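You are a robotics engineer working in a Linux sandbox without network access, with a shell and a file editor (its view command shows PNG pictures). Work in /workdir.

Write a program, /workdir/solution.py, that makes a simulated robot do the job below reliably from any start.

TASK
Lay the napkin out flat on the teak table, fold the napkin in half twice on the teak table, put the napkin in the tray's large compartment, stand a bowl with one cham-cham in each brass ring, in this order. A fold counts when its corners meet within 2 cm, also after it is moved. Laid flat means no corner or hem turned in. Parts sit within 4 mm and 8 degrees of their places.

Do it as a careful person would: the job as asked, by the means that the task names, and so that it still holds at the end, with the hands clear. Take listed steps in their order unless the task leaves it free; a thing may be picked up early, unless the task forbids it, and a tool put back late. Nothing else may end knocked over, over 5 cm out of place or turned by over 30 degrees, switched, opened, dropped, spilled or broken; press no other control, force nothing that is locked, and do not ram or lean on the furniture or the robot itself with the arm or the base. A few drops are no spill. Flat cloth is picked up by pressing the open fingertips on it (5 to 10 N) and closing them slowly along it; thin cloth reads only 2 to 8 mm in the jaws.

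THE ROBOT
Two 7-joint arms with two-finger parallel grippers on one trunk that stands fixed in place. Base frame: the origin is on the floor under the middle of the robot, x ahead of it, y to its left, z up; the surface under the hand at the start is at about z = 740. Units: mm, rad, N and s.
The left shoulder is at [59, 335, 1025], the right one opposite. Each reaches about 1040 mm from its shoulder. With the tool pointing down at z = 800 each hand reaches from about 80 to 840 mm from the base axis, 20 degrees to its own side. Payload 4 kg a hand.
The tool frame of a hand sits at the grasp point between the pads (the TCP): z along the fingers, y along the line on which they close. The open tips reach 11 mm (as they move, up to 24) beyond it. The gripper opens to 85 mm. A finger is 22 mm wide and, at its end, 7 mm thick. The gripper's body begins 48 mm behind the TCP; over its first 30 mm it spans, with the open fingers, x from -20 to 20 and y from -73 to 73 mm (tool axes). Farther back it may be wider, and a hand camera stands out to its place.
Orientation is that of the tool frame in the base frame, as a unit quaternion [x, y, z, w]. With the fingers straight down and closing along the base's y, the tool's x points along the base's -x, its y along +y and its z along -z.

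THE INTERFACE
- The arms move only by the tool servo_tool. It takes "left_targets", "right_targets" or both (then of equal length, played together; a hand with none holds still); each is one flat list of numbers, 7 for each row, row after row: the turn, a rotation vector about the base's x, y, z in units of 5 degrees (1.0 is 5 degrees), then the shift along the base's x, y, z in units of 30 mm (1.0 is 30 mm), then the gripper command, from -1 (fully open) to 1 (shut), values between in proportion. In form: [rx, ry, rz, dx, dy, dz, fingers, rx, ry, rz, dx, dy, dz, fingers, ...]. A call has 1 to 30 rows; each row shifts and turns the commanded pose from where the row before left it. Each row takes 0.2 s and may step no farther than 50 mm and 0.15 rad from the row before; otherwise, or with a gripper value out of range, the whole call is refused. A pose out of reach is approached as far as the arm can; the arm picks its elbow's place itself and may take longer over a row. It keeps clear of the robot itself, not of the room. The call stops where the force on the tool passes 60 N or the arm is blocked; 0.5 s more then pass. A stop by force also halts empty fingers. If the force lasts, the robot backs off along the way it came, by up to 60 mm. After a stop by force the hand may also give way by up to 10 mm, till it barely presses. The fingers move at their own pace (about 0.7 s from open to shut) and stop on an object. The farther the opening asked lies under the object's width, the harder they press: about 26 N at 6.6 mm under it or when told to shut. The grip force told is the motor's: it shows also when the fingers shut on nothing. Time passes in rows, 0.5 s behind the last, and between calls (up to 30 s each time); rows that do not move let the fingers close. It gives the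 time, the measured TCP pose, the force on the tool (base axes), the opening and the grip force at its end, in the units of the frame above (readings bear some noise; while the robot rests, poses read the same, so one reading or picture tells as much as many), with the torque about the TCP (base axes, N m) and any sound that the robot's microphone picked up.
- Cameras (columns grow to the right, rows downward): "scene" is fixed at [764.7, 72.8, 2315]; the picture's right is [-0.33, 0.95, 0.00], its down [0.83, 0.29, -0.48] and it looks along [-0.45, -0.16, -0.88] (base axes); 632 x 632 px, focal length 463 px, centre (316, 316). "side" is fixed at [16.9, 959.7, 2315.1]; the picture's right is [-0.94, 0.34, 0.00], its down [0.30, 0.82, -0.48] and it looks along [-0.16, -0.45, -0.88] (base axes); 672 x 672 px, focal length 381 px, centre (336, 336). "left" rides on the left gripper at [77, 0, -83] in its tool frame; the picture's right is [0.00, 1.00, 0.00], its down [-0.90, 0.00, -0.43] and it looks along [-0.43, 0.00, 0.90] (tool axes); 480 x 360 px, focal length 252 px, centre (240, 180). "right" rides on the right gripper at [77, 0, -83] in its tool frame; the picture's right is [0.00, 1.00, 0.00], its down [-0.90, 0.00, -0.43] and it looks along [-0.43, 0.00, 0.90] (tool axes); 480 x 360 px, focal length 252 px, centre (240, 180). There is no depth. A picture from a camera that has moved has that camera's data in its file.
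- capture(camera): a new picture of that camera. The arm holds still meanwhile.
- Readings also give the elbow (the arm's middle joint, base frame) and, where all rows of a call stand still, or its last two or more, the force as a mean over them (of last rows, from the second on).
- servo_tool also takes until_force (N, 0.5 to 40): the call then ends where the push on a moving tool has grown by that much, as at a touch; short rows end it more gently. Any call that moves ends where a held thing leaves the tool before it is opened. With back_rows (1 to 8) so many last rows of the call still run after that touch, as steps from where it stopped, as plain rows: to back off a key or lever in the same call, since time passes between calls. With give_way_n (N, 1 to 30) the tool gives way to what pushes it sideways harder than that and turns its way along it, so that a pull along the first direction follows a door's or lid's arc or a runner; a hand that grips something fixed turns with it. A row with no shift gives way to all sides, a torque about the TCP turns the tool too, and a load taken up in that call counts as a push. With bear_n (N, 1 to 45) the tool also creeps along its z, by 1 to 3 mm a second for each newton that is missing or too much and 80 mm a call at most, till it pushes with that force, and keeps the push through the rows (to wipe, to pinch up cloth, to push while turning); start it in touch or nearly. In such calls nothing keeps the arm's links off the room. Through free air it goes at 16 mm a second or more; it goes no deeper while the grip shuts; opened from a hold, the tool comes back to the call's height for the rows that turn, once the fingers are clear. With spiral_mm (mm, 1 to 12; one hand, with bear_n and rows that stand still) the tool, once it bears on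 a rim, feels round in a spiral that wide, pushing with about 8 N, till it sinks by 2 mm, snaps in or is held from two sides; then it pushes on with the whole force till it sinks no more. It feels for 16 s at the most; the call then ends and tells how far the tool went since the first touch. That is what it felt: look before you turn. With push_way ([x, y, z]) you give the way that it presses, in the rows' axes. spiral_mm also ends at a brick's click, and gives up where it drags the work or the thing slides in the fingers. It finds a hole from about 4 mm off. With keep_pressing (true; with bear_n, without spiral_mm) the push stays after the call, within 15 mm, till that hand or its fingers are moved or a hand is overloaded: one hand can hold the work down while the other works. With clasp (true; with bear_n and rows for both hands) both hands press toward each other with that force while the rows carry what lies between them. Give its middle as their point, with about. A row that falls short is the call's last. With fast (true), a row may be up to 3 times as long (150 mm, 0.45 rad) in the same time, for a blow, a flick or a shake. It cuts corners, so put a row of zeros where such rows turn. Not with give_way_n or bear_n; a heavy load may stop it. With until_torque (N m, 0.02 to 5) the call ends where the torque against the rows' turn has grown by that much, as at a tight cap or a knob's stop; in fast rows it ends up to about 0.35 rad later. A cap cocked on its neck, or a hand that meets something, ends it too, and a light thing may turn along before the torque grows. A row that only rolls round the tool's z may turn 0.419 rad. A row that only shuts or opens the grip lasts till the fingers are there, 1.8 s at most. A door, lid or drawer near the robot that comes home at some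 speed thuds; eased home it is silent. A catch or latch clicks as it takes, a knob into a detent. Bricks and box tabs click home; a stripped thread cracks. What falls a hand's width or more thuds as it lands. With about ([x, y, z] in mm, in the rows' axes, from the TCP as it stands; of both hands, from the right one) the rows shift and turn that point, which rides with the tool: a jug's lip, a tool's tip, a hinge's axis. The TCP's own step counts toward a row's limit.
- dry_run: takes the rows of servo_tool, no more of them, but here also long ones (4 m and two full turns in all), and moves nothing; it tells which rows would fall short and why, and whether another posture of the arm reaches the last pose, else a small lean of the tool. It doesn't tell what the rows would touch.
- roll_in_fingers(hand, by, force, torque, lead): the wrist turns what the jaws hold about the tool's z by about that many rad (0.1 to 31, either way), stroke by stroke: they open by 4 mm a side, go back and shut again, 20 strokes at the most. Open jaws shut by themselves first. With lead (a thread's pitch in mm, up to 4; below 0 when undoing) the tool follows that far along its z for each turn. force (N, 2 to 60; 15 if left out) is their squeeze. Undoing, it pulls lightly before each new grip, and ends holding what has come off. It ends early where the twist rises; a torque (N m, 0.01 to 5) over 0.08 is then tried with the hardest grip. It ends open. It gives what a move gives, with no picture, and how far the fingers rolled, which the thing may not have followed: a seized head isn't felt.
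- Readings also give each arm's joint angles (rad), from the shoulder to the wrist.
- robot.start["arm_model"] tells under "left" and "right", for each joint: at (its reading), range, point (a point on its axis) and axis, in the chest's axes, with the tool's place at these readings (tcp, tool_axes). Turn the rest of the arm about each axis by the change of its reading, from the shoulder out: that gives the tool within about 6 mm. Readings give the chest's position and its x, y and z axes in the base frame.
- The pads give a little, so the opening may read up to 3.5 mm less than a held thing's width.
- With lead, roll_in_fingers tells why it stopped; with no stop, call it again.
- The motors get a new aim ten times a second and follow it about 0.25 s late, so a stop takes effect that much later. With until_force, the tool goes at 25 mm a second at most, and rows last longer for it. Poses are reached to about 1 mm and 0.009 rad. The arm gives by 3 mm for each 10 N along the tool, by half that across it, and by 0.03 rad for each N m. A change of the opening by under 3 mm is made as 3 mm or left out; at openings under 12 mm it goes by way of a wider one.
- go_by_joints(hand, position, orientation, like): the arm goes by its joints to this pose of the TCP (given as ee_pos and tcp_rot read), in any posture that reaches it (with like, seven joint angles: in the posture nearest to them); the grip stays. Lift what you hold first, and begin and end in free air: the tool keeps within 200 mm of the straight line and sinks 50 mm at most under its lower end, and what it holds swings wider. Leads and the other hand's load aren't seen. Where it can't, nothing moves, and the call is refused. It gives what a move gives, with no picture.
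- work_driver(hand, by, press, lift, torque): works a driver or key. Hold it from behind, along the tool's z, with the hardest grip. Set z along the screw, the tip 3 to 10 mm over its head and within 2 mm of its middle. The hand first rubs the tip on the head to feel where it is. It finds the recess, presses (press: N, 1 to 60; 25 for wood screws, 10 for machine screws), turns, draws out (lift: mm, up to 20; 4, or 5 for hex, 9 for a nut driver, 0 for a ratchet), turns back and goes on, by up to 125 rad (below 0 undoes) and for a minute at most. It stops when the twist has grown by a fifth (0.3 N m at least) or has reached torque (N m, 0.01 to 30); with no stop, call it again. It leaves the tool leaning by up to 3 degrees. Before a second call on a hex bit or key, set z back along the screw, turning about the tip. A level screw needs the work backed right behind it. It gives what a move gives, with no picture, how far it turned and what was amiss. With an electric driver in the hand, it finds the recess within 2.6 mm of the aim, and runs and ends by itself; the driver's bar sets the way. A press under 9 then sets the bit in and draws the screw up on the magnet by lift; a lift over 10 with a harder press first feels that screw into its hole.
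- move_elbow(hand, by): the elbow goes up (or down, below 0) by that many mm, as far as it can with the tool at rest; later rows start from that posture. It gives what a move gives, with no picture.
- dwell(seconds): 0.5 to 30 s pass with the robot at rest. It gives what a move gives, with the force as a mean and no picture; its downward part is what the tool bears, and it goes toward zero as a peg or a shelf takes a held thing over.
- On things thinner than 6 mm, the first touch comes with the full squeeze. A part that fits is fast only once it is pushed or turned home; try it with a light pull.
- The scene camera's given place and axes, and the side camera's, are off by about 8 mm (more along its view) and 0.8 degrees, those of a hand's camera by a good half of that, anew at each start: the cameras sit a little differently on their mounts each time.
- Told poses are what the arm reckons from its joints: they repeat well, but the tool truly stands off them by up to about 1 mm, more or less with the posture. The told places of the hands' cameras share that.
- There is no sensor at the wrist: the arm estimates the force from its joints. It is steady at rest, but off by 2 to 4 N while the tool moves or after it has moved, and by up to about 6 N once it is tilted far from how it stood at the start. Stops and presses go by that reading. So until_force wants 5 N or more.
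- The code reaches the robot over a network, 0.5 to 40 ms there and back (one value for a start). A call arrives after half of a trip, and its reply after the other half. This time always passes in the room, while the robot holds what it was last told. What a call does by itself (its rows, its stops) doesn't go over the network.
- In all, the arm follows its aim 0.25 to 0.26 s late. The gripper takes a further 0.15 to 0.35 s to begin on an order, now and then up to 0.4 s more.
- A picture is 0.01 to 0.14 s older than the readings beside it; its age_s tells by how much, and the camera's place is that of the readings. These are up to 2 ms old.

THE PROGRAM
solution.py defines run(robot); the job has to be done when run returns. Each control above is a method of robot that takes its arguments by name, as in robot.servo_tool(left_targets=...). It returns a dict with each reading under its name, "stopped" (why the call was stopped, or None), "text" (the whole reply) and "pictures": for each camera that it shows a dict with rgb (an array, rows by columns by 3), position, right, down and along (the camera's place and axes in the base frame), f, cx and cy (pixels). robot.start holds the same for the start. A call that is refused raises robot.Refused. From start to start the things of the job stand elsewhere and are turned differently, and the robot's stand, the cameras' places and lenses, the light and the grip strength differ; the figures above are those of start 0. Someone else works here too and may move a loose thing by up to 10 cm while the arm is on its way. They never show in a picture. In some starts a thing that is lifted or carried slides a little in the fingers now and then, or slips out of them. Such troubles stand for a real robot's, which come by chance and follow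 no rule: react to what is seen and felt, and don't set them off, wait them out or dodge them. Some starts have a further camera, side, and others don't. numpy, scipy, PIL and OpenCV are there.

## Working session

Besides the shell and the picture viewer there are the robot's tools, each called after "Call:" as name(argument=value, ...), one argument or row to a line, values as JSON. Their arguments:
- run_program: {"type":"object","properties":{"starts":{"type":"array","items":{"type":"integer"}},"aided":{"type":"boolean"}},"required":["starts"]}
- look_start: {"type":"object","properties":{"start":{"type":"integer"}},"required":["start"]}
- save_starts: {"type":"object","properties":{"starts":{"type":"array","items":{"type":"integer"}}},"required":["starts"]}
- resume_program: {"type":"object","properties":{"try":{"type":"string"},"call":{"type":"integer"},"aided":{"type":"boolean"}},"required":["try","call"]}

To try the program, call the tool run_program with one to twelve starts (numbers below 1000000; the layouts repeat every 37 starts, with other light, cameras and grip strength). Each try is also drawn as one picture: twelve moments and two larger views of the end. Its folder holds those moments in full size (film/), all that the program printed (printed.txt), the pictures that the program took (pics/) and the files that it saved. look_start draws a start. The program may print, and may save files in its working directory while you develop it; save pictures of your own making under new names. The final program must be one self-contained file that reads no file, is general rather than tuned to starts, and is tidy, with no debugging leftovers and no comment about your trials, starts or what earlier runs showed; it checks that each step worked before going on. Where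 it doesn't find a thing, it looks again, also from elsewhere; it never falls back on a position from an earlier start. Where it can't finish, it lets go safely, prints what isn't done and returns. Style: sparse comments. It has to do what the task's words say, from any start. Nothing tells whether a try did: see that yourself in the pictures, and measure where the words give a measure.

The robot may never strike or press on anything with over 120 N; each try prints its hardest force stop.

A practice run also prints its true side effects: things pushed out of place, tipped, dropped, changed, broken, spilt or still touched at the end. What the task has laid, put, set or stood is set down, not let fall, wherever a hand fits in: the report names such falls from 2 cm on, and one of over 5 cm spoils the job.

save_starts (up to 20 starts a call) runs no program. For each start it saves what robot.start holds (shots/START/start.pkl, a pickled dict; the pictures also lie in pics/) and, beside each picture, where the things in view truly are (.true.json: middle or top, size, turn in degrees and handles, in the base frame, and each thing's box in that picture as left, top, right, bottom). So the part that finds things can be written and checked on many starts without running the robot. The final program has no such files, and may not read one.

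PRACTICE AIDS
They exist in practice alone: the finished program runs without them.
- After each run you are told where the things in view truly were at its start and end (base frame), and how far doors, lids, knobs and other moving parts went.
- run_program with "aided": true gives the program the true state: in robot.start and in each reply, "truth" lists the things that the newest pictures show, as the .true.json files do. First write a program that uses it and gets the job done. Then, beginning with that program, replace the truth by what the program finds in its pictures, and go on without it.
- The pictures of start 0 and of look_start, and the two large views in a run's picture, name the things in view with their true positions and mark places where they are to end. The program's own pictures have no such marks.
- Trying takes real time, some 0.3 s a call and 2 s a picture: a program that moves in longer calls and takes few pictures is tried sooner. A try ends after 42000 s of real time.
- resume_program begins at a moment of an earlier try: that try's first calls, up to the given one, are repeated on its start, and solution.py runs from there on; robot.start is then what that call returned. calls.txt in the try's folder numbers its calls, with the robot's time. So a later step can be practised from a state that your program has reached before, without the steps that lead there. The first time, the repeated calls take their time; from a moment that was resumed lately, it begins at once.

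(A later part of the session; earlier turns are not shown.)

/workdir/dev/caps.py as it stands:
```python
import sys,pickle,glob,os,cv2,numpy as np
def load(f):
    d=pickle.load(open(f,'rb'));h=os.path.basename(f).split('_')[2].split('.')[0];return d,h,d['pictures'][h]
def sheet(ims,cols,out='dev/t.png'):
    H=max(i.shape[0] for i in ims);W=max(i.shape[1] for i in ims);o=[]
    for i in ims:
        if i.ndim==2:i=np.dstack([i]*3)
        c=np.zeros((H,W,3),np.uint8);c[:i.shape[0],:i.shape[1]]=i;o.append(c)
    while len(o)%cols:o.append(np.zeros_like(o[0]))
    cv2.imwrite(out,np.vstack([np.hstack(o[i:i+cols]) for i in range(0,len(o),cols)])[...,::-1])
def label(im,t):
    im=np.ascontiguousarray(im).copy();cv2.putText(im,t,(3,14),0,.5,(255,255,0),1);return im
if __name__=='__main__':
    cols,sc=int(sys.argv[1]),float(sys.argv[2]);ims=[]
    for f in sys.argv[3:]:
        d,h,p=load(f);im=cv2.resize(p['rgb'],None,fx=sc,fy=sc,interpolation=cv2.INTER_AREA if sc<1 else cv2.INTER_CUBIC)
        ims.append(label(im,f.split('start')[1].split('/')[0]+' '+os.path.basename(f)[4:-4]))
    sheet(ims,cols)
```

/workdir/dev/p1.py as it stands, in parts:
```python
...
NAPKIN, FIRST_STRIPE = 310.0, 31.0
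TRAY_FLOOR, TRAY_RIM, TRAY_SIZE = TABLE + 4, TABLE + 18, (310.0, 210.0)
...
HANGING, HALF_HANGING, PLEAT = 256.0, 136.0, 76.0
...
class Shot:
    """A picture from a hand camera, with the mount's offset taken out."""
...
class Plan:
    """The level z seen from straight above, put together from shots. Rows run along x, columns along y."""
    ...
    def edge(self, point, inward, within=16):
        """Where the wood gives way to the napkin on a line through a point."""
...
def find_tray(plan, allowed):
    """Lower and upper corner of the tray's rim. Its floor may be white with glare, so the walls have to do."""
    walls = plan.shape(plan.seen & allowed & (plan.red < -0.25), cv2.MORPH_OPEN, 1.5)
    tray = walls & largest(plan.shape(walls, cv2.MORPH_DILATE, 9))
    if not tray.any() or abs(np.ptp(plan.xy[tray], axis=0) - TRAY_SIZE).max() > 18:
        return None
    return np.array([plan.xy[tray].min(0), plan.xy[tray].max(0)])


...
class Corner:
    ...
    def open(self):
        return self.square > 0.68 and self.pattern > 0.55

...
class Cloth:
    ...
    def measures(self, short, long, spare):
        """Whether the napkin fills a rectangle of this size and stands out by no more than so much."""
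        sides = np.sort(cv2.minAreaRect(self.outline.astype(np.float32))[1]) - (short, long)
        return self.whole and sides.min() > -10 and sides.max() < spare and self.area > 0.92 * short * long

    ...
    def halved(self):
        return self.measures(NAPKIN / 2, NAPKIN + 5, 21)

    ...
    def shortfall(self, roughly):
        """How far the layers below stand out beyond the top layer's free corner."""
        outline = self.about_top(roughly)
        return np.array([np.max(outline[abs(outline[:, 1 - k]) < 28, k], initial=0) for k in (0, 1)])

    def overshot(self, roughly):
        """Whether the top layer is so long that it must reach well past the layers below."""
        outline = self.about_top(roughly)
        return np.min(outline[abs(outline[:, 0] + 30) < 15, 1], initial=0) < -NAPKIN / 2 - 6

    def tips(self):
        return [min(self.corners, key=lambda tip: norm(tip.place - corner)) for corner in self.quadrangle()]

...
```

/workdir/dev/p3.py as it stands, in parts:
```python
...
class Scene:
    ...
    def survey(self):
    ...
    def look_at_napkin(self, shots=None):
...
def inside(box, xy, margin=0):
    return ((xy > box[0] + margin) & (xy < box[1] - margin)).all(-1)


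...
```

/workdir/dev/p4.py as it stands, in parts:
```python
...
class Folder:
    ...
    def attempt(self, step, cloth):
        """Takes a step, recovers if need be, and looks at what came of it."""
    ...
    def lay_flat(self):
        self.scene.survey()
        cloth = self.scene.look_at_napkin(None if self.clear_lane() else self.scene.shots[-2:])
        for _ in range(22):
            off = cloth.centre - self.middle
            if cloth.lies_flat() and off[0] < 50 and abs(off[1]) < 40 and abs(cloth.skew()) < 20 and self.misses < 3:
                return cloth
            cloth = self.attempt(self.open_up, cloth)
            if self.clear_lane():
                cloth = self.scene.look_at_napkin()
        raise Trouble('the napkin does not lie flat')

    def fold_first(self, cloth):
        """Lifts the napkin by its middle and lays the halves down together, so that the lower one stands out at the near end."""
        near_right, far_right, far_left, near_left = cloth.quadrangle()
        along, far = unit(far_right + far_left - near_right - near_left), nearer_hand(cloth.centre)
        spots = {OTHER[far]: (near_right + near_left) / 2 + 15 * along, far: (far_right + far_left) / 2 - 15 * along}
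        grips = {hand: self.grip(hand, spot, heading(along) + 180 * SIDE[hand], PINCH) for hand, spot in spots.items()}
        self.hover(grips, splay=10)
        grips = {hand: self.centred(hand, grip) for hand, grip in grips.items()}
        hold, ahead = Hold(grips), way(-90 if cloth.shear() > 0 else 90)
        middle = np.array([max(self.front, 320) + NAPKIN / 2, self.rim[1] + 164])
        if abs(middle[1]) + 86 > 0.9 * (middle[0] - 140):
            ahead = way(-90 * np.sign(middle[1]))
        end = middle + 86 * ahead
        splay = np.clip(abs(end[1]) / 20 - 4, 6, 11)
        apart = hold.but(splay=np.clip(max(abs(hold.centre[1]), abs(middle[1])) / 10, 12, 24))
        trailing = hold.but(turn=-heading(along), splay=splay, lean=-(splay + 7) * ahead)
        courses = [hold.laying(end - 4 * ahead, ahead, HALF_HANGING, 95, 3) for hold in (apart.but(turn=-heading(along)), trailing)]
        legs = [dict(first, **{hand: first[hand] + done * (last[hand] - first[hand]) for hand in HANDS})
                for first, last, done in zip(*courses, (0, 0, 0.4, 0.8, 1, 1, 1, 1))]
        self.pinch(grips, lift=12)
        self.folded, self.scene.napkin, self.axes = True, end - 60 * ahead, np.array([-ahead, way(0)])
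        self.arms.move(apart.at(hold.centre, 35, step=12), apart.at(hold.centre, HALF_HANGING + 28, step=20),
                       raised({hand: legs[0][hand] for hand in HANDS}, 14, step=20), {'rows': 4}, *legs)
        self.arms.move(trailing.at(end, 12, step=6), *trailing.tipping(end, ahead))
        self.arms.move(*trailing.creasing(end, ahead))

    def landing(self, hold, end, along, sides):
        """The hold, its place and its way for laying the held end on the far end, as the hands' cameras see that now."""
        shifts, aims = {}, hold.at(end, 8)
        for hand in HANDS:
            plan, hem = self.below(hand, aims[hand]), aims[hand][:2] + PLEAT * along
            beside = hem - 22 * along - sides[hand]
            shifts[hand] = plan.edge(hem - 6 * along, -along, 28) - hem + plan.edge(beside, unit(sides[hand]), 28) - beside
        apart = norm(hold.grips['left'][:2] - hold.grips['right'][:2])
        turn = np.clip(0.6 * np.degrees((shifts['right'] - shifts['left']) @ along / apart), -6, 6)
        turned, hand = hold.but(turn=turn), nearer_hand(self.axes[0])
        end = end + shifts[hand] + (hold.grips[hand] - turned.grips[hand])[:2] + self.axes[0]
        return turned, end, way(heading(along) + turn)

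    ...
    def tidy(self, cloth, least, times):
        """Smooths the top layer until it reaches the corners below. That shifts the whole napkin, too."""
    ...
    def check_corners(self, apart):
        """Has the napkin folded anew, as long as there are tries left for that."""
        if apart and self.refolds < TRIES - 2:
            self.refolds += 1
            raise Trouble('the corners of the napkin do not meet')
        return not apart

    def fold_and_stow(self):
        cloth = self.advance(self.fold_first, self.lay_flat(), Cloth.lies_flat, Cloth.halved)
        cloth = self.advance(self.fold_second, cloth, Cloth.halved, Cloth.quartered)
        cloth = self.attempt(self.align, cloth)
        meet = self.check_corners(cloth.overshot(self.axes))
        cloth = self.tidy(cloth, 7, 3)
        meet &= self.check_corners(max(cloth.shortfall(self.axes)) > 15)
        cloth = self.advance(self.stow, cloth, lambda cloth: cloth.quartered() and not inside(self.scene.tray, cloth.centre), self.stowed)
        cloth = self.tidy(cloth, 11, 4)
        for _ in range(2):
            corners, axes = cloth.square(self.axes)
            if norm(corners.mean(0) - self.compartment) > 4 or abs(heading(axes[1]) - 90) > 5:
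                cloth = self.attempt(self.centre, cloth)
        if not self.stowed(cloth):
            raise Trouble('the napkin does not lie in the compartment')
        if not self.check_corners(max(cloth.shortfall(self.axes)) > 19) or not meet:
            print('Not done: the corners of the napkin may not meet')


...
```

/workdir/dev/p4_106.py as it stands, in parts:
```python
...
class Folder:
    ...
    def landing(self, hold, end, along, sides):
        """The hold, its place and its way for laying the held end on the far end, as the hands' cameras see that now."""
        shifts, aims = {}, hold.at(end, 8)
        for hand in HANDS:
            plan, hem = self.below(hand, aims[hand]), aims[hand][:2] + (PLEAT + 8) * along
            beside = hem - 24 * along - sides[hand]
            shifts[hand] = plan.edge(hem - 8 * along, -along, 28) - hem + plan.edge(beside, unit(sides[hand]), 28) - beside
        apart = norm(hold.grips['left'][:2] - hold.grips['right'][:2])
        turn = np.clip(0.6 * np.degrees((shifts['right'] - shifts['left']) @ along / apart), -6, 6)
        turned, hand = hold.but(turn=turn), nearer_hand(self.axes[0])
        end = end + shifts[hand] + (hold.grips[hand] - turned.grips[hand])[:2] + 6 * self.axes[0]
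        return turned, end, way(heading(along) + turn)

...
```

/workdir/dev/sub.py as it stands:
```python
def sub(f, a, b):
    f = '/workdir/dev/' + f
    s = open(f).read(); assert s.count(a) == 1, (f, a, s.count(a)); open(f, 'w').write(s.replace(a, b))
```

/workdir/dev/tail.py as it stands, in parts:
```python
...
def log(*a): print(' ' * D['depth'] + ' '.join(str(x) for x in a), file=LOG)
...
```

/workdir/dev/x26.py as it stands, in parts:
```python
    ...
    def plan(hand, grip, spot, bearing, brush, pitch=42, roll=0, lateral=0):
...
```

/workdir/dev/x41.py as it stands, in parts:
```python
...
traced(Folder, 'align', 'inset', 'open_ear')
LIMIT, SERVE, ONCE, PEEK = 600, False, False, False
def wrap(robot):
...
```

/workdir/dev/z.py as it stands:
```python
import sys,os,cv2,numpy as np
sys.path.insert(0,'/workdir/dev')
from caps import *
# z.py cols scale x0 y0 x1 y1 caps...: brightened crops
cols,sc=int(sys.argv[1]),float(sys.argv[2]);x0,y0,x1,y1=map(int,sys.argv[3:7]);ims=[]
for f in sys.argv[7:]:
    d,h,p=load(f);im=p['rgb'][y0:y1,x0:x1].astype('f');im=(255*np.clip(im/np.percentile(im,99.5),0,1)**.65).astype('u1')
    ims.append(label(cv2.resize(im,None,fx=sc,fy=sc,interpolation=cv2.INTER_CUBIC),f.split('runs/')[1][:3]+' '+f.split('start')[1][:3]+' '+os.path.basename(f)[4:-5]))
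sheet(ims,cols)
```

View /workdir/dev/t.png

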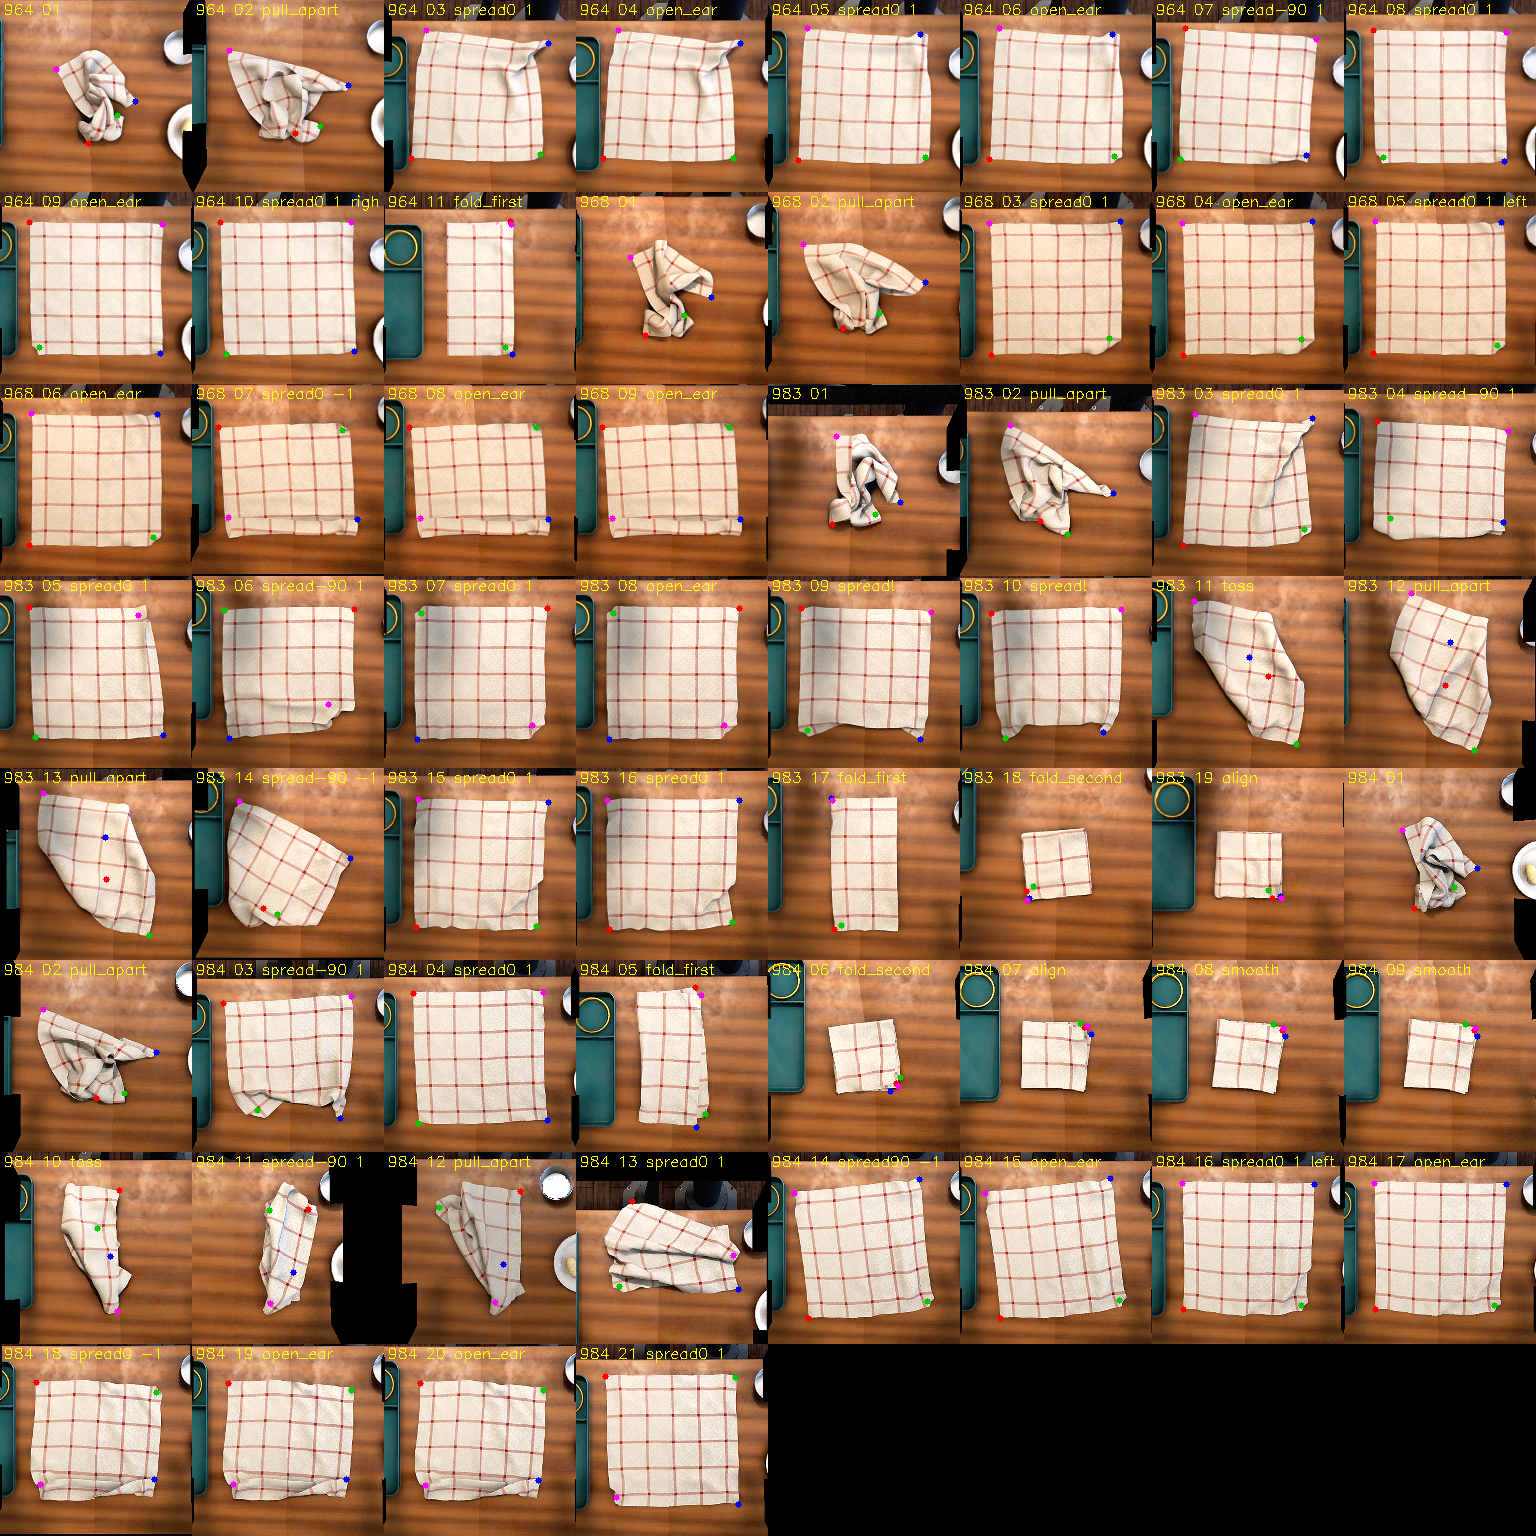

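```bash
cd /workdir; cat > dev/st.py <<'E'
import sys,glob,re,numpy as np
for d in sorted(sum([glob.glob(f'/workdir/runs/{r}_start*') for r in sys.argv[1:]],[])):
    out=[]
    for l in open(d+'/log.txt'):
        m=re.search(r'STAGE (aim.*?|placed|freed|ploughed) max \d+\s+A \[(.*?)\] B \[(.*?)\] D \[(.*?)\] z \[(.*?)\] C \[(.*?)\]',l)
        if m:
            A,B,D,z,C=[np.array(m[i].split(),int) for i in range(2,7)]
            out.append(re.sub(r'\s+',' ',m[1][3:]) if m[1][:3]=='aim' else f'{A[1]},{B[1]} z{z[0]},{z[1]}')
        if 'RESULT second' in l: print(d[-12:].replace('_start',' '),' | '.join(out),'| u',A[0],B[0]); out=[]
E
python3 dev/st.py 109 111 114; sed -n '/> fold_first/,/RESULT strip/p' runs/114_start984/log.txt | cut -c1-220 | head -30
```

```text
109 888  [-4. -8.] -1.6 | -88,-94 z12,16 | -83,-84 z4,7 | -16,-9 z7,3 | -16,-10 z4,3 | u 8 11
109 889  [-5. -5.] 2.0 | -90,-91 z7,12 | -99,-103 z5,5 | -65,-57 z10,14 | -15,-1 z18,12 | u 1 5
109 890  [-2. 9.] -0.8 | -78,-79 z14,16 | -45,-14 z36,40 | -7,5 z9,5 | -7,4 z8,3 | u 12 17
109 892  [-3. -4.] -1.2 | -86,-86 z13,15 | -94,-97 z12,13 | -72,-12 z22,8 | -26,-12 z2,4 | u 8 5
109 894  [-3. -4.] -0.6 | -83,-91 z7,8 | -86,-83 z21,23 | -12,-6 z9,1 | -12,-7 z9,1 | u 11 12
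109 898  [2. 7.] -1.2 | -80,-84 z10,15 | -95,-98 z5,6 | -32,-25 z12,23 | -32,-10 z7,19 | u 8 8
109 899  [-7. -8.] -1.0 | -85,-97 z10,12 | -99,-104 z15,21 | -27,-3 z4,5 | -16,-3 z4,4 | u 12 11
109 902  [ -5. -10.] -0.7 | -88,-89 z9,12 | -73,-65 z9,12 | -13,-2 z16,2 | -12,-3 z14,2 | u 10 12
109 903  [-3. -4.] -0.9 | -87,-88 z20,18 | -96,-95 z7,10 | -24,-13 z21,9 | -15,-13 z11,9 | u 5 6
109 912  [ 0. -6.] 1.8 | -103,-93 z5,10 | -116,-99 z10,16 | -78,-38 z16,20 | -34,-36 z18,6 | u 15 19
111 926  [11. -8.] -1.0 | -81,-80 z6,15 | -77,-62 z5,11 | -22,-10 z11,17 | -16,-9 z9,17 | -16,-7 z9,14 | u -7 -9
111 928  [2. 8.] -1.0 | -82,-83 z9,12 | -95,-95 z5,7 | -43,-30 z16,20 | 20,20 z15,15 | 20,21 z13,13 | u -16 -13
111 930  [ 4. -7.] -0.1 | -80,-86 z15,12 | -78,-60 z42,8 | -8,-54 z3,10 | -4,-50 z6,8 | -4,-50 z5,8 | u -7 -30
111 932  [6. 4.] -2.2 | -80,-87 z20,17 | -92,-87 z12,11 | -7,1 z8,2 | -8,1 z8,2 | -7,2 z7,2 | u -5 -10
111 934  [ 8. -8.] 1.7 | -73,-74 z12,10 | -44,-43 z7,12 | 22,27 z9,1 | 22,27 z9,1 | 21,27 z10,1 | u -15 -14
111 937  [ 6. -9.] -0.2 | -75,-75 z10,14 | -59,-59 z5,7 | -41,-35 z6,10 | -44,25 z15,8 | 22,26 z4,4 | u -18 -17
111 938  [ 8. -0.] -1.0 | -103,-79 z8,4 | -110,-94 z5,4 | -85,-45 z17,24 | -69,23 z25,15 | 2,25 z24,4 | u -16 -1
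111 948  [6. 2.] 1.5 | -87,-73 z4,8 | -87,-71 z5,6 | 6,7 z3,2 | 5,7 z4,3 | 5,7 z4,3 | u -11 -10
111 952  [-0. 11.] -0.6 | -81,-82 z13,13 | -74,-52 z21,8 | -68,8 z16,1 | -1,9 z3,1 | 5,7 z2,1 | u -9 -8
114 963  [5. 9.] 3.6 | -75,-77 z9,12 | -76,-76 z17,22 | -32,-22 z17,17 | -29,-21 z8,21 | 10,34 z17,1 | u -3 -2
114 964  [12. 3.] -0.5 | -71,-72 z12,14 | -73,-72 z5,6 | -65,-51 z9,10 | -9,-4 z18,19 | -6,-2 z15,17 | u -4 4
114 968  [16. 1.] -2.6 | -72,-82 z12,16 | -66,-59 z10,21 | -44,-2 z26,2 | -4,0 z10,2 | -3,1 z9,2 | u 3 -4
114 969  [ 7. -1.] -0.5 | -78,-82 z12,15 | -90,-82 z9,8 | -54,3 z18,2 | -13,2 z4,2 | -5,2 z2,2 | u 1 -1
114 972  [ 3. -3.] 0.1 | -74,-75 z12,14 | -89,-74 z13,19 | 9,11 z19,13 | 14,15 z13,12 | 15,16 z12,12 | u -5 -9
114 972  [14. -8.] 3.0 | -59,-48 z3,17 | -66,-68 z5,12 | 7,5 z57,34 | 0,27 z19,1 | 1,26 z18,1 | u 2 0
114 975  [14. 4.] 2.0 | -102,-78 z4,8 | -102,-83 z3,5 | -79,-51 z5,13 | -88,12 z4,5 | 8,13 z3,5 | u -26 -12
114 975  [3. 1.] -1.0 | -74,-84 z3,6 | -58,-49 z14,23 | -52,-46 z8,24 | 1,10 z22,4 | 4,9 z17,3 | u 5 10
114 977  [ 6. -2.] -0.9 | -80,-81 z14,21 | -96,-92 z6,12 | -15,0 z9,6 | -13,-1 z5,8 | -13,-1 z5,8 | u -2 -2
114 982  [ 2. -0.] -2.4 | -78,-79 z8,12 | -83,-91 z6,6 | -44,-37 z5,7 | -35,24 z27,5 | 15,25 z3,5 | u -6 -6
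114 982  [ 7. -4.] 0.8 | -82,-75 z6,11 | -89,-74 z7,6 | 14,14 z11,2 | 15,14 z3,3 | 16,15 z3,3 | u -1 1
114 983  [8. 2.] -0.9 | -65,-69 z10,13 | -68,-48 z18,14 | -26,0 z42,33 | 18,20 z19,1 | 17,20 z19,1 | u -7 -3
114 984  [10. 3.] -2.4 | -82,-82 z9,9 | -79,-82 z4,3 | -20,-16 z16,24 | -21,-16 z15,23 | -21,-14 z13,19 | u 14 18
114 985  [ 5. -6.] 0.2 | -73,-73 z7,10 | -72,-58 z9,16 | -9,7 z15,14 | -10,8 z11,5 | -10,9 z12,5 | u 10 -9
114 992  [4. 0.] -0.5 | -75,-75 z13,14 | -73,-67 z4,7 | -51,4 z13,6 | -49,3 z5,6 | -5,4 z18,5 | u -3 1
> fold_first
 #56 servo 110.4 l [ 483.1 -148.5  861.1] F[ 1.5 -0.9  0.6] w46.4/0.1 r [ 766.5 -147.2  861.4] F[0.1 0.  0.7] w46.0/0.0  
 > centred left [ 483.  -152.4  741.4  181.8    0.     0.    46. ]
  #57 cap_010_left_centred.pkl
 = [ 482.9 -148.2  741.4  181.8    0.     0.    46. ]
 > centred right [ 767.9 -143.4  742.2 -178.2    4.     0.1   46. ]
  #58 cap_011_right_centred.pkl
 = [ 767.7 -138.2  742.2 -178.2    4.     0.1   46. ]
 > pinch {'left': array([ 482.9, -148.2,  741.4,  181.8,    0. ,    0. ,   46. ]), 'right': array([ 767.7, -138.2,  742.2, -178.2,    4. ,    0.1,   46. ])}
  #59 servo 113.8 l [ 483.6 -147.9  789. ] F[ 1.1 -1.1  1. ] w46.4/0.1 r [ 766.6 -138.3  790. ] F[ 0.6  0.1 -1. ] w46.0/0.0  
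  #60 servo 115.4 l [ 483.  -149.1  762.4] F[-0.4  0.1  5.7] w46.9/0.7 r [ 766.3 -138.7  763.7] F[-0.5 -0.9  3.8] w46.0/0.3  
  #61 servo 124.4 l [ 483.8 -149.8  765.1] F[ 0.2 -1.   4.3] w2.0/37.2 r [ 766.6 -138.1  766.2] F[-0.3  0.   3.6] w1.5/36.6  
  #62 servo 125.3 l [ 482.7 -148.2  770.1] F[ 1.1 -1.   0.1] w2.0/36.8 r [ 765.7 -138.4  770.4] F[ 0.9 -0.8 -1.5] w1.5/36.8  
  #63 servo 126.0 l [ 483.  -148.7  773.8] F[ 1.6 -0.9 -1.6] w2.0/36.6 r [ 765.7 -138.3  774.7] F[ 0.3 -0.8 -1.1] w1.5/36.9  
 #64 servo 132.5 l [ 481.4 -193.3  839.9] F[-0.3 -0.4  0.6] w2.0/36.8 r [ 764.4 -200.1  840.9] F[0.2 0.2 0.6] w1.5/36.1  
 #65 servo 135.4 l [ 474.6 -267.5  770.7] F[ 0.6 -1.7  0.3] w2.0/36.7 r [ 764.4 -273.8  770.1] F[0.4 0.1 1.5] w1.5/36.8  
 #66 servo 138.2 l [ 478.1 -308.   829. ] F[-0.5 -1.6 -0.6] w24.0/0.1 r [ 764.7 -321.2  831.5] F[ 0.7  0.  -0.4] w23.5/0.0  
 #67 servo 142.2 l [ 478.6 -281.9  816.9] F[ 0.2 -0.8 -0.2] w0.0/30.0 r [ 764.3 -293.4  816.2] F[ 0.6 -0.6 -0.1] w0.0/29.4  
> look_at_napkin
 #68 servo 143.1 l [ 478.4 -281.6  862.8] F[ 0.1  0.2 -1.1] w0.0/29.8 r [ 764.6 -293.2  862. ] F[0.5 0.8 0.4] w0.0/30.3  
 #69 servo 147.0 l [624.4 -51.4 984.2] F[ 0.  -0.9  0.5] w85.1/0.0 r [ 624.  -364.4  984.8] F[ 0.2  0.2 -0.2] w84.7/0.1  
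 #70 cap_012_left_look_at_napkin.pkl
 #71 cap_013_right_look_at_napkin.pkl
= cloth [ 627.7 -208.7] area 0.524 True flat False rect [168.3 332. ] quad [[473, -292], [784, -281], [791, -117], [460, -142]] [([470, -292], 0.95, 0.61), ([781, -290], 0.88, 0.18), ([791, -157], 0.55, 0.37), ([767, -12
= TRUE [[460, -153, 741], [764, -130, 758], [794, -151, 741], [480, -140, 741]] 0.52 758.0 meet [305, 40, 314, 24, 334, 285]
ORDER [0, 3, 2, 1] shear 15
RESULT strip u 1 B-A [13 20  0] C-D [-21  30 -17] len 314 305 rect [168 332] skew 3 C [ 794. -151.  741.]
```

```bash
cd /workdir; grep -h "RESULT strip" runs/109*/log.txt runs/111*/log.txt runs/114*/log.txt | sed 's/ *RESULT strip //; s/  */ /g; s/ C \[.*//' | awk '{printf "%-85s%s", $0, (NR%2?"":"\n")}'; echo; python3 dev/z.py 4 0.8 0 0 480 360 runs/114_start984/cap_00[89]* runs/114_start984/cap_01[0-3]* $(ls runs/114_start964/cap*inset* | head -2) $(ls runs/114_start983/cap*inset* | head -2) $(ls runs/114_start975/cap*inset* | head -2)
```

```text
u -1 B-A [4 9 1] C-D [6 8 2] len 312 313 rect [157 325] skew 0                       u 0 B-A [ -4 314 0] C-D [ -9 302 -1] len 307 313 rect [315 322] skew 3               
u 1 B-A [5 9 0] C-D [16 7 0] len 312 315 rect [157 322] skew -1                      u 1 B-A [7 5 1] C-D [2 4 2] len 312 313 rect [157 323] skew 1                        
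u -1 B-A [3 7 1] C-D [ 4 10 1] len 315 312 rect [156 326] skew 1                     u -1 B-A [3 4 0] C-D [6 6 2] len 315 313 rect [158 325] skew 0                       
u 1 B-A [ 5 10 1] C-D [0 8 0] len 310 312 rect [157 325] skew 0                      u -1 B-A [1 7 1] C-D [4 9 1] len 315 313 rect [160 321] skew 1                       
u -1 B-A [ 6 11 0] C-D [ 4 13 0] len 316 314 rect [172 353] skew -1                  u -1 B-A [0 6 1] C-D [8 7 2] len 315 314 rect [161 323] skew -1                      
u -1 B-A [7 6 0] C-D [5 8 0] len 314 312 rect [158 327] skew -1                      u 1 B-A [10 13 7] C-D [12 16 -2] len 310 307 rect [124 342] skew -11                 
u -1 B-A [3 6 3] C-D [0 4 0] len 312 314 rect [162 326] skew 0                       u 0 B-A [ 4 -314 0] C-D [ 4 -308 -1] len 312 312 rect [315 321] skew 2               
u 1 B-A [2 7 2] C-D [ 4 10 0] len 314 311 rect [158 323] skew 0                      u -1 B-A [-3 2 1] C-D [3 3 2] len 315 314 rect [158 322] skew 0                      
u 1 B-A [ 4 14 1] C-D [7 9 0] len 308 313 rect [160 320] skew 1                      u -1 B-A [0 6 1] C-D [8 7 0] len 315 314 rect [159 326] skew 1                       
u 1 B-A [1 6 1] C-D [7 4 1] len 311 313 rect [158 321] skew 0                        u 1 B-A [5 5 1] C-D [ 2 7 -1] len 314 312 rect [160 324] skew 0                      
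u -1 B-A [ 5 10 0] C-D [ 3 13 0] len 315 312 rect [159 328] skew 1                   u -1 B-A [2 6 0] C-D [5 9 1] len 317 314 rect [160 324] skew 0                       
u -1 B-A [-1 3 1] C-D [7 7 0] len 316 312 rect [159 322] skew 0                      u 1 B-A [1 2 0] C-D [7 5 0] len 315 312 rect [163 322] skew -1                       
u 1 B-A [3 9 1] C-D [15 17 0] len 310 302 rect [162 324] skew 0                      u 1 B-A [-7 13 15] C-D [-4 8 1] len 310 315 rect [157 324] skew -1                   
u -1 B-A [ 5 11 0] C-D [6 8 1] len 312 315 rect [160 325] skew -2                    u -1 B-A [1 7 1] C-D [5 6 1] len 314 315 rect [159 322] skew 1                       
u -1 B-A [ -3 -17 0] C-D [ 36 -13 0] len 316 312 rect [170 330] skew -1              u -1 B-A [22 14 0] C-D [ 5 14 0] len 315 315 rect [164 327] skew 1                   
u -1 B-A [9 6 2] C-D [-7 -5 9] len 306 317 rect [158 321] skew -2                    u -1 B-A [7 9 1] C-D [ 4 10 0] len 314 313 rect [159 326] skew 0                     
u -1 B-A [-1 1 1] C-D [14 5 0] len 316 313 rect [161 321] skew 1                     u -1 B-A [ 2 14 9] C-D [-2 1 0] len 304 317 rect [164 323] skew -1                   
u -1 B-A [-2 4 1] C-D [16 8 -3] len 309 306 rect [160 322] skew 1                    u 1 B-A [13 20 0] C-D [-21 30 -17] len 314 305 rect [168 332] skew 3                 
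u -1 B-A [-1 5 3] C-D [0 0 1] len 310 315 rect [162 320] skew 0                      u -1 B-A [-3 8 1] C-D [ 6 12 1] len 314 310 rect [162 323] skew 0                    
```

View /workdir/dev/t.png

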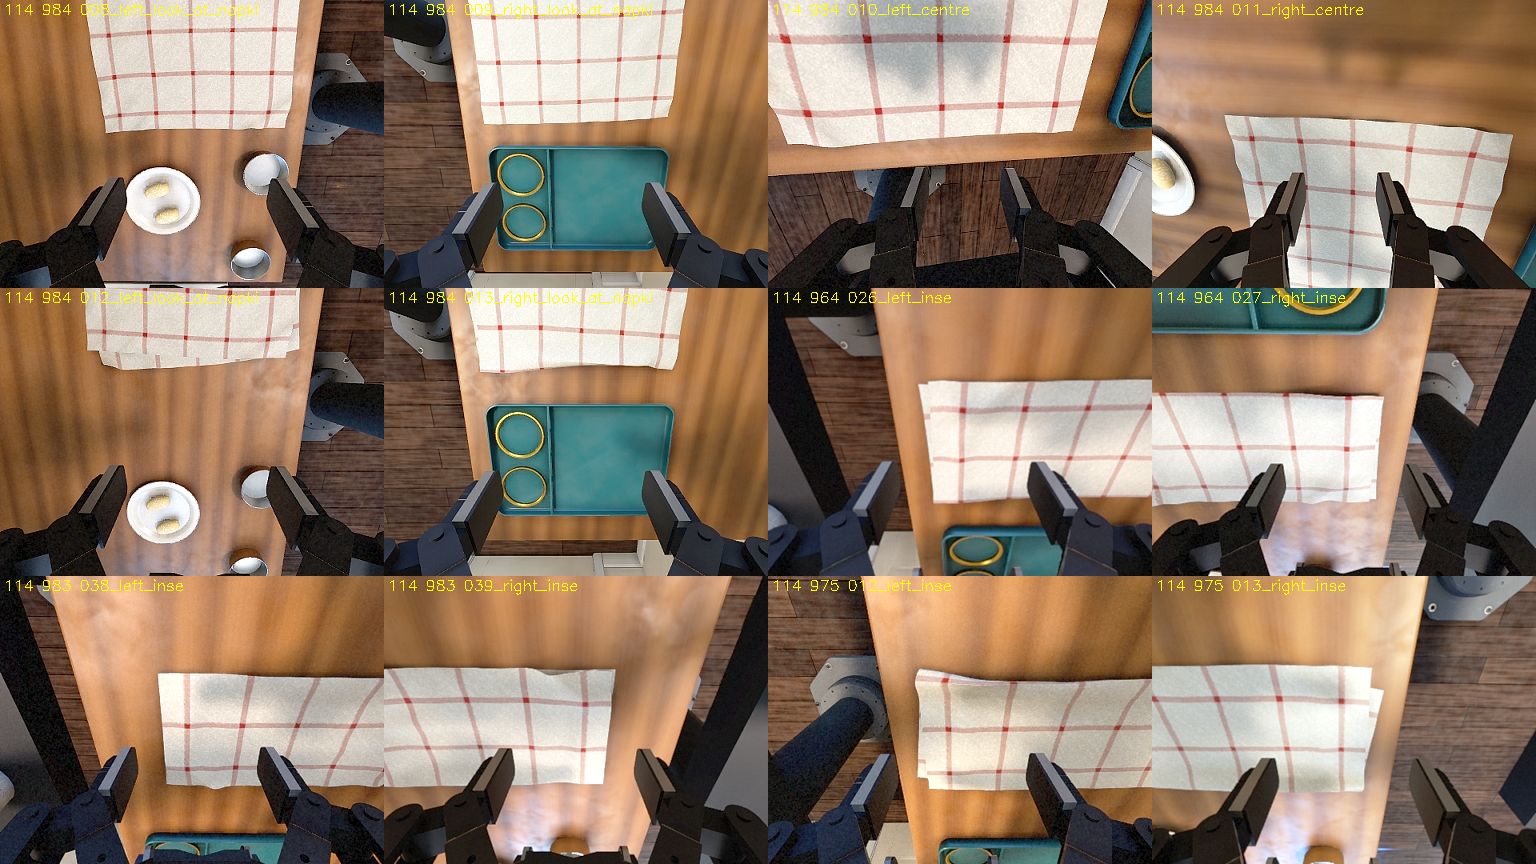

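```bash
cd /workdir; cat > dev/tr.py <<'E'
import sys,glob,pickle,re,os,numpy as np
for d in sorted(sum([glob.glob(f'/workdir/runs/{r}_start*') for r in sys.argv[1:]],[])):
    last=None;steps=[]
    for l in open(d+'/log.txt'):
        m=re.match(r' *> (spread|toss|open_ear|pull_apart|fold_first|fold_second|stow|smooth|align|serve|push_plate|move_bowl)(.*)',l)
        if m: steps.append(m[1]+(re.sub(r'\{.*\}','',m[2]) if m[1]=='spread' else ''))
        m=re.search(r'(cap_\S+pkl)',l)
        if m and 'right_look' in l:
            t=[t for t in pickle.load(open(d+'/'+m[1],'rb')).get('truth',[]) if 'compartment' in t['name']]
            if t:
                c=np.array((t[0].get('top') or t[0].get('centre'))[:2])
                if last is not None and np.abs(c-last).max()>1.5: print(d[-12:],m[1][:7],steps,c-last)
                last=c;steps=[]
E
python3 dev/tr.py 114 111; sed -n 175,365p dev/p3.py
```

```text
111_start942 cap_033 ['pull_apart'] [ 5. -1.]
114_start963 cap_029 ['spread  0 1'] [ 1. -4.]
114_start975 cap_027 ['spread  0 1'] [  2. -11.]
114_start992 cap_030 ['spread  0 1'] [ 2. -9.]
            yield scene.plate
            scene.survey()
            plan = Plan(scene.shots, TABLE + 12, scene.table.mean(0), (scene.table[1] - scene.table[0]) / 2, 1.5)
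            yield from (centre for centre, _ in loose(plan))
            yield from (scene.plate, *scene.bowls, (scene.plate + np.mean(scene.bowls, 0)) / 2)

        for place in places():
            hand = nearer_hand(place + (0, 100))
            for distance in (270, 190, 190):
                found = loose(scene.look_at(hand, np.append(place, scene.floor(place) + SWEET_HEIGHT / 2), distance))
                if not found:
                    break
                centre, along = min(found, key=lambda sweet: norm(sweet[0] - place))
                if distance < 200 and norm(centre - place) < 15:
                    return hand, centre, along
                place = centre
        raise Trouble('no loose cham-cham can be found')

    def take(self, hand, grip, squeezed, thickness):
        """Comes down round a thing, grips it and lifts it just clear of the dishes."""
        arms = self.arms
        above = leaned(hand, changed(grip, z=TABLE + 65))
        arms.move({hand: above}, {hand: changed(grip, z=grip[2] + 22), 'step': 22}, {hand: grip, 'step': 11})
        self.taken_from[hand] = grip
        arms.move({hand: changed(grip, width=squeezed), 'rows': 3}, rest=2)
        if abs(arms.width(hand) - thickness) > 4:
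            raise Trouble('the grip missed')
        lift = TABLE + CARRY - self.scene.floor(grip[:2])
        arms.move({hand: changed(grip, z=grip[2] + lift, width=squeezed), 'step': 14})

    def carry(self, hand, to):
        arms = self.arms
        thickness = arms.width(hand)
        arms.move(*(dict(leg, step=32) for leg in arms.route(arms.pose, {hand: to})), rest=2)
        if arms.width(hand) < thickness - 2:
            raise Trouble('a thing has slipped out')

    def set_down(self, hand, at):
        held = self.arms.pose[hand][6]
        self.arms.move({hand: changed(at, z=at[2] + 7, width=held), 'step': 14},
                       {hand: changed(at, width=held), 'step': 4}, rest=2)
        self.taken_from.pop(hand, None)
        self.arms.move({hand: at, 'rows': 3}, {}, {hand: changed(at, z=at[2] + 30), 'step': 15})

    def put_back(self):
        """Returns whatever a hand still holds to where it came from."""
        for hand, grip in list(self.taken_from.items()):
            del self.taken_from[hand]
            held = self.arms.pose[hand]
            if self.arms.width(hand) > held[6] + 1.5:
                height = grip[2] + TABLE + CARRY - self.scene.floor(grip[:2])
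                self.arms.move({hand: changed(held, z=height), 'step': 14})
                self.carry(hand, changed(grip, z=height, width=held[6]))
                self.set_down(hand, grip)

    def fill(self, index):
        """Sees to it that a bowl holds a cham-cham."""
        scene, arms = self.scene, self.arms
        if self.find_bowl(nearer_hand(scene.bowls[index]), index):
            return
        hand, centre, along = self.find_loose_sweet()
        bowl = scene.bowls[index]
        yaw = nearest(yaws(hand, centre, along, 180), arms.pose[hand][3])
        grip = leaned(hand, pose(centre, scene.floor(centre) + 5, yaw, 40), most=16)
        arms.travel({hand: changed(grip, z=CLEAR)})
        self.take(hand, grip, SWEET_WIDTH - 3, SWEET_WIDTH)
        yaw = nearest(yaws(hand, bowl, yaw, 10), yaw)
        self.carry(hand, leaned(hand, changed(arms.pose[hand], bowl + 45 * way(yaw) - centre) + (0, 0, 0, yaw - grip[3], 0, 0, 0)))
        plan = Plan([arms.look(hand)], scene.floor(bowl) + BOWL_HEIGHT, bowl, 90, 0.8)
        found = find_dishes(plan, BOWL_RADIUS, plan.within(bowl, 40))
        if not found:
            raise Trouble('a bowl is not where it was')
        scene.bowls[index] = found[0]
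        down = leaned(hand, pose(found[0], scene.floor(bowl) + 9.5, yaw, 34), most=16)
        self.carry(hand, changed(down, z=arms.pose[hand][2], width=arms.pose[hand][6]))
        self.set_down(hand, down)
        if not self.find_bowl(hand, index):
            raise Trouble('the cham-cham is not in the bowl')

    def bowl_grips(self, hand, index, goal):
        """Poses for taking a bowl and for standing it at the goal, leaning alike so that it stays level."""
        scene = self.scene
        others = [dish for k, dish in enumerate(scene.dishes()) if k != index + 1]

        def options(place, lean):
            for yaw in yaws(hand, place, 0, 15):
                grip = pose(place, scene.floor(place) + 15, yaw, OPEN, lean * way(yaw))
                fingers = [place + side * 46 * way(yaw + 90) for side in (1, -1)]
                free = all(norm(finger - centre) > radius + 13 for finger in fingers for centre, radius in others)
                across = not inside(scene.tray, place) or abs(way(yaw)[0]) > 0.6
                if free and across and reaches(hand, grip) and reaches(hand, changed(grip, z=grip[2] + CARRY)):
                    yield grip

        for lean in sorted(range(-15, 16, 3), key=abs):
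            pairs = list(itertools.product(options(scene.bowls[index], lean), options(goal, lean)))
            if pairs:
                return min(pairs, key=lambda pair: abs(pair[0][3] - pair[1][3]) + 0.3 * abs(pair[1][3] - 160 * SIDE[hand]))

    def held_at(self, hand):
        """How far the rim of the held bowl lies ahead of the fingertips, or None where it does not show."""
        p = self.arms.pose[hand]
        plan = Plan([self.arms.look(hand, past_fingers=True)], TABLE + CARRY + BOWL_HEIGHT, p, 60, 0.5)
        seen = plan.peaks(plan.ovals(BOWL_RADIUS, BOWL_RADIUS)[0] * plan.within(p[:2], 16), 0.3, 50)
        return (seen[0] - p[:2]) @ way(p[3]) if seen else None

    def move_bowl(self, hand, index, goal, ring=None):
        scene, arms = self.scene, self.arms
        grips = self.bowl_grips(hand, index, goal)
        if grips:
            sweets = self.find_bowl(hand, index, grips[0][3])
            grips = self.bowl_grips(hand, index, goal)
        if not grips:
            raise Trouble('a bowl cannot be gripped')
        grip, down = grips
        arms.travel({hand: changed(grip, z=CLEAR)})
        self.take(hand, grip, 68, 2 * BOWL_RADIUS)
        held, before = changed(down, z=arms.pose[hand][2], width=68), self.held_at(hand)
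        if ring is not None:
            self.carry(hand, leaned(hand, changed(held, 50 * way(held[3]))))
            found = find_rings(Plan([arms.look(hand)], RING_TOP, goal, 85, 0.5))
            if not found or norm(nearest(found, goal) - goal) > 30:
                raise Trouble('a ring is not where it was')
            goal = self.rings[ring] = nearest(found, goal)
        self.carry(hand, changed(held, goal - held[:2]))
        after = self.held_at(hand)
        slide = 0 if after is None else after - np.clip(before or 0, -5, 5)
        self.set_down(hand, changed(down, goal - slide * way(held[3]) - down[:2]))
        scene.bowls[index] = goal
        if self.find_bowl(hand, index, down[3]) < sweets:
            raise Trouble('a cham-cham has left its bowl')

    def find_places(self):
        """Notes the rings; one that a bowl hides is taken to be where it was, unless the tray has moved."""
        scene = self.scene
        middle = np.array([scene.tray[0, 0] + 55, scene.tray[:, 1].mean(), RING_TOP])
        hand = nearer_hand(middle)
        for yaw in (90, 270, 180):
            self.arms.travel({hand: view(hand, middle, 300, yaw * SIDE[hand])})
            rings = find_rings(Plan([self.arms.look(hand)], RING_TOP, middle, (110, 130), 0.6))
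            for bowl in scene.bowls:
                if inside(scene.tray, bowl) and all(norm(bowl - ring) > 50 for ring in rings):
                    rings.append(nearest([ring for ring in self.rings if norm(ring - bowl) < 25] or [bowl], bowl))
            if len(rings) == 2:
                self.rings = sorted(rings, key=lambda ring: ring[1])
                return
        raise Trouble('the rings cannot be found')

    def stand(self, index, ring):
        """Takes a bowl to a ring, by way of the table where no hand reaches both, until it sits in its middle."""
        scene = self.scene
        for _ in range(4):
            bowl, goal = scene.bowls[index], self.rings[ring]
            hands = [hand for hand in (nearer_hand(goal), OTHER[nearer_hand(goal)]) if self.bowl_grips(hand, index, goal)]
            if not hands:
                self.move_bowl(nearer_hand(bowl), index, scene.free_spot(bowl, HANDS, (bowl + goal) / 2))
                continue
            self.move_bowl(hands[0], index, goal, ring)
            if norm(scene.bowls[index] - self.rings[ring]) < 3.2:
                return
        raise Trouble('a bowl does not sit in its ring')

    def serve(self):
        scene = self.scene
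        scene.survey()
        for index in (0, 1):
            self.fill(index)
        self.find_places()
        scene.serving = True
        order = min(((0, 1), (1, 0)), key=lambda order: sum(
            np.sqrt(norm(scene.bowls[index] - ring)) for index, ring in zip(order, self.rings)))
        for ring, index in enumerate(order):
            if norm(scene.bowls[index] - self.rings[ring]) > 3.2:
                self.stand(index, ring)
        for ring, index in enumerate(order):
            sweets = self.find_bowl(nearer_hand(self.rings[ring]), index)
            if sweets != 1 or norm(scene.bowls[index] - self.rings[ring]) > 6:
                raise Trouble('a ring is not served')

    def push_plate(self, by):
        """Slides the plate to the left with shut fingers."""
        hand = 'left'
        plan = self.scene.look_at(hand, np.append(self.scene.plate, PLATE_RIM), 300, 180)
        found = find_dishes(plan, PLATE_RADIUS)
        if not found or norm(found[0] - self.scene.plate) > 15:
            raise Trouble('the plate is not where it was')
        start = leaned(hand, pose(found[0] - (0, PLATE_RADIUS + 17), TABLE + 7, 180, 0))
        end = leaned(hand, changed(start, (0, by + 9)))
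        self.arms.travel({hand: changed(start, z=CLEAR)})
        self.arms.move({hand: changed(start, z=TABLE + 35)}, {hand: start, 'step': 14}, {hand: end, 'step': 5}, {},
                       {hand: changed(end, (0, -8)), 'step': 8})
        self.scene.plate = found[0] + (0, by)
```

```bash
cd /workdir/dev; python3 - <<'E'
from sub import sub
sub('p4.py', "aims[hand][:2] + PLEAT * along\n", "aims[hand][:2] + (PLEAT + 8) * along\n")
sub('p4.py', "beside = hem - 22 * along - sides[hand]\n            shifts[hand] = plan.edge(hem - 6 * along,", "beside = hem - 24 * along - sides[hand]\n            shifts[hand] = plan.edge(hem - 8 * along,")
sub('p4.py', "lean=-(splay + 7) * ahead", "lean=-(splay + 10) * ahead")
sub('p4.py', '''        cloth = self.attempt(self.align, cloth)
        meet = self.check_corners(cloth.overshot(self.axes))
        cloth = self.tidy(cloth, 7, 3)
        meet &= self.check_corners(max(cloth.shortfall(self.axes)) > 15)
''', '''        self.scene.survey()
        cloth = self.attempt(self.align, self.scene.look_at_napkin(self.scene.shots[-2:]))
        cloth = self.tidy(cloth, 7, 3)
        meet = self.check_corners(max(cloth.shortfall(self.axes)) > 17)
''')
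sub('p4.py', "self.check_corners(max(cloth.shortfall(self.axes)) > 19)", "self.check_corners(max(cloth.shortfall(self.axes)) > 21)")
sub('p1.py', "return self.measures(NAPKIN / 2, NAPKIN + 5, 21)", "return self.measures(NAPKIN / 2, NAPKIN + 9, 12)")
sub('p1.py', '''    if not tray.any() or abs(np.ptp(plan.xy[tray], axis=0) - TRAY_SIZE).max() > 18:
        return None
    return np.array([plan.xy[tray].min(0), plan.xy[tray].max(0)])
''', '''    if not tray.any():
        return None
    centre, sides, _ = cv2.minAreaRect(plan.xy[tray].astype(np.float32))
    return centre + np.outer((-0.5, 0.5), TRAY_SIZE) if abs(np.sort(sides)[::-1] - TRAY_SIZE).max() < 18 else None
''')
s = open('p1.py').read(); a = s.index('    def overshot(self'); b = s.index('    def tips(self)'); open('p1.py', 'w').write(s[:a] + s[b:])
sub('x41.py', "600, False", "520, False")
E
grep -n "sides.min() > -10" p1.py; cd ..; cat > dev/ty.py <<'E'
import sys,glob,pickle,re,numpy as np
exec(''.join(open(f'/workdir/dev/p{i}.py').read() for i in (1,2,3)))
for d in sorted(glob.glob('/workdir/runs/114_start*')):
    S=pickle.load(open(sorted(glob.glob(d+'/state*'))[0],'rb'));fs=sorted(glob.glob(d+'/cap_00[0-5]*'));shots=[]
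    for f in fs:
        if 'survey' in f:
            p=pickle.load(open(f,'rb'));h='left' if '_left' in f else 'right';shots.append(Shot(p['pictures'][h],p['offsets'][h]))
            T=[t for t in p['truth'] if t['name']=='teal tray'] or T if 'T' in dir() else [t for t in p['truth'] if t['name']=='teal tray']
    t=S['table'];plan=Plan(shots,TRAY_RIM,t.mean(0),(t[1]-t[0])/2+30,1.5);b=find_tray(plan,inside(t,plan.xy,20))
    print(d[-3:],(b.mean(0)-T[0]['centre'][:2]).round(1),(S['tray']-b).round(1).ravel())
E
python3 dev/ty.py
```

```text
391:        return self.whole and sides.min() > -10 and sides.max() < spare and self.area > 0.92 * short * long
963 [-3.5 -4. ] [ 2.   1.5 -2.   0. ]
964 [ 1.  -1.2] [ 2.   2.2 -2.  -2.2]
968 [2.  2.8] [ 2.   1.5 -2.  -1.5]
969 [ 4.2 -3.5] [ 2.8  1.5 -2.8 -1.5]
972 [1.1 0.9] [ 3.9  1.1 -1.6 -0.4]
975 [1.3 1.6] [ 2.   0.8 -2.  -0.7]
977 [ 2.5 -1.2] [ 2.   2.2 -2.  -2.2]
982 [ 2.  -1.5] [ 0.9 -0.1 -1.6  1.4]
983 [-0.5 -1.7] [ 3.5  1.7 -3.5 -1.3]
984 [-1.   1.2] [ 2.   2.2 -2.  -2.2]
985 [ 0.8 -2.5] [ 2.8  3.  -2.8 -3. ]
992 [ 1.8 -2.8] [ 2.8  0.8 -2.7  0.8]
```

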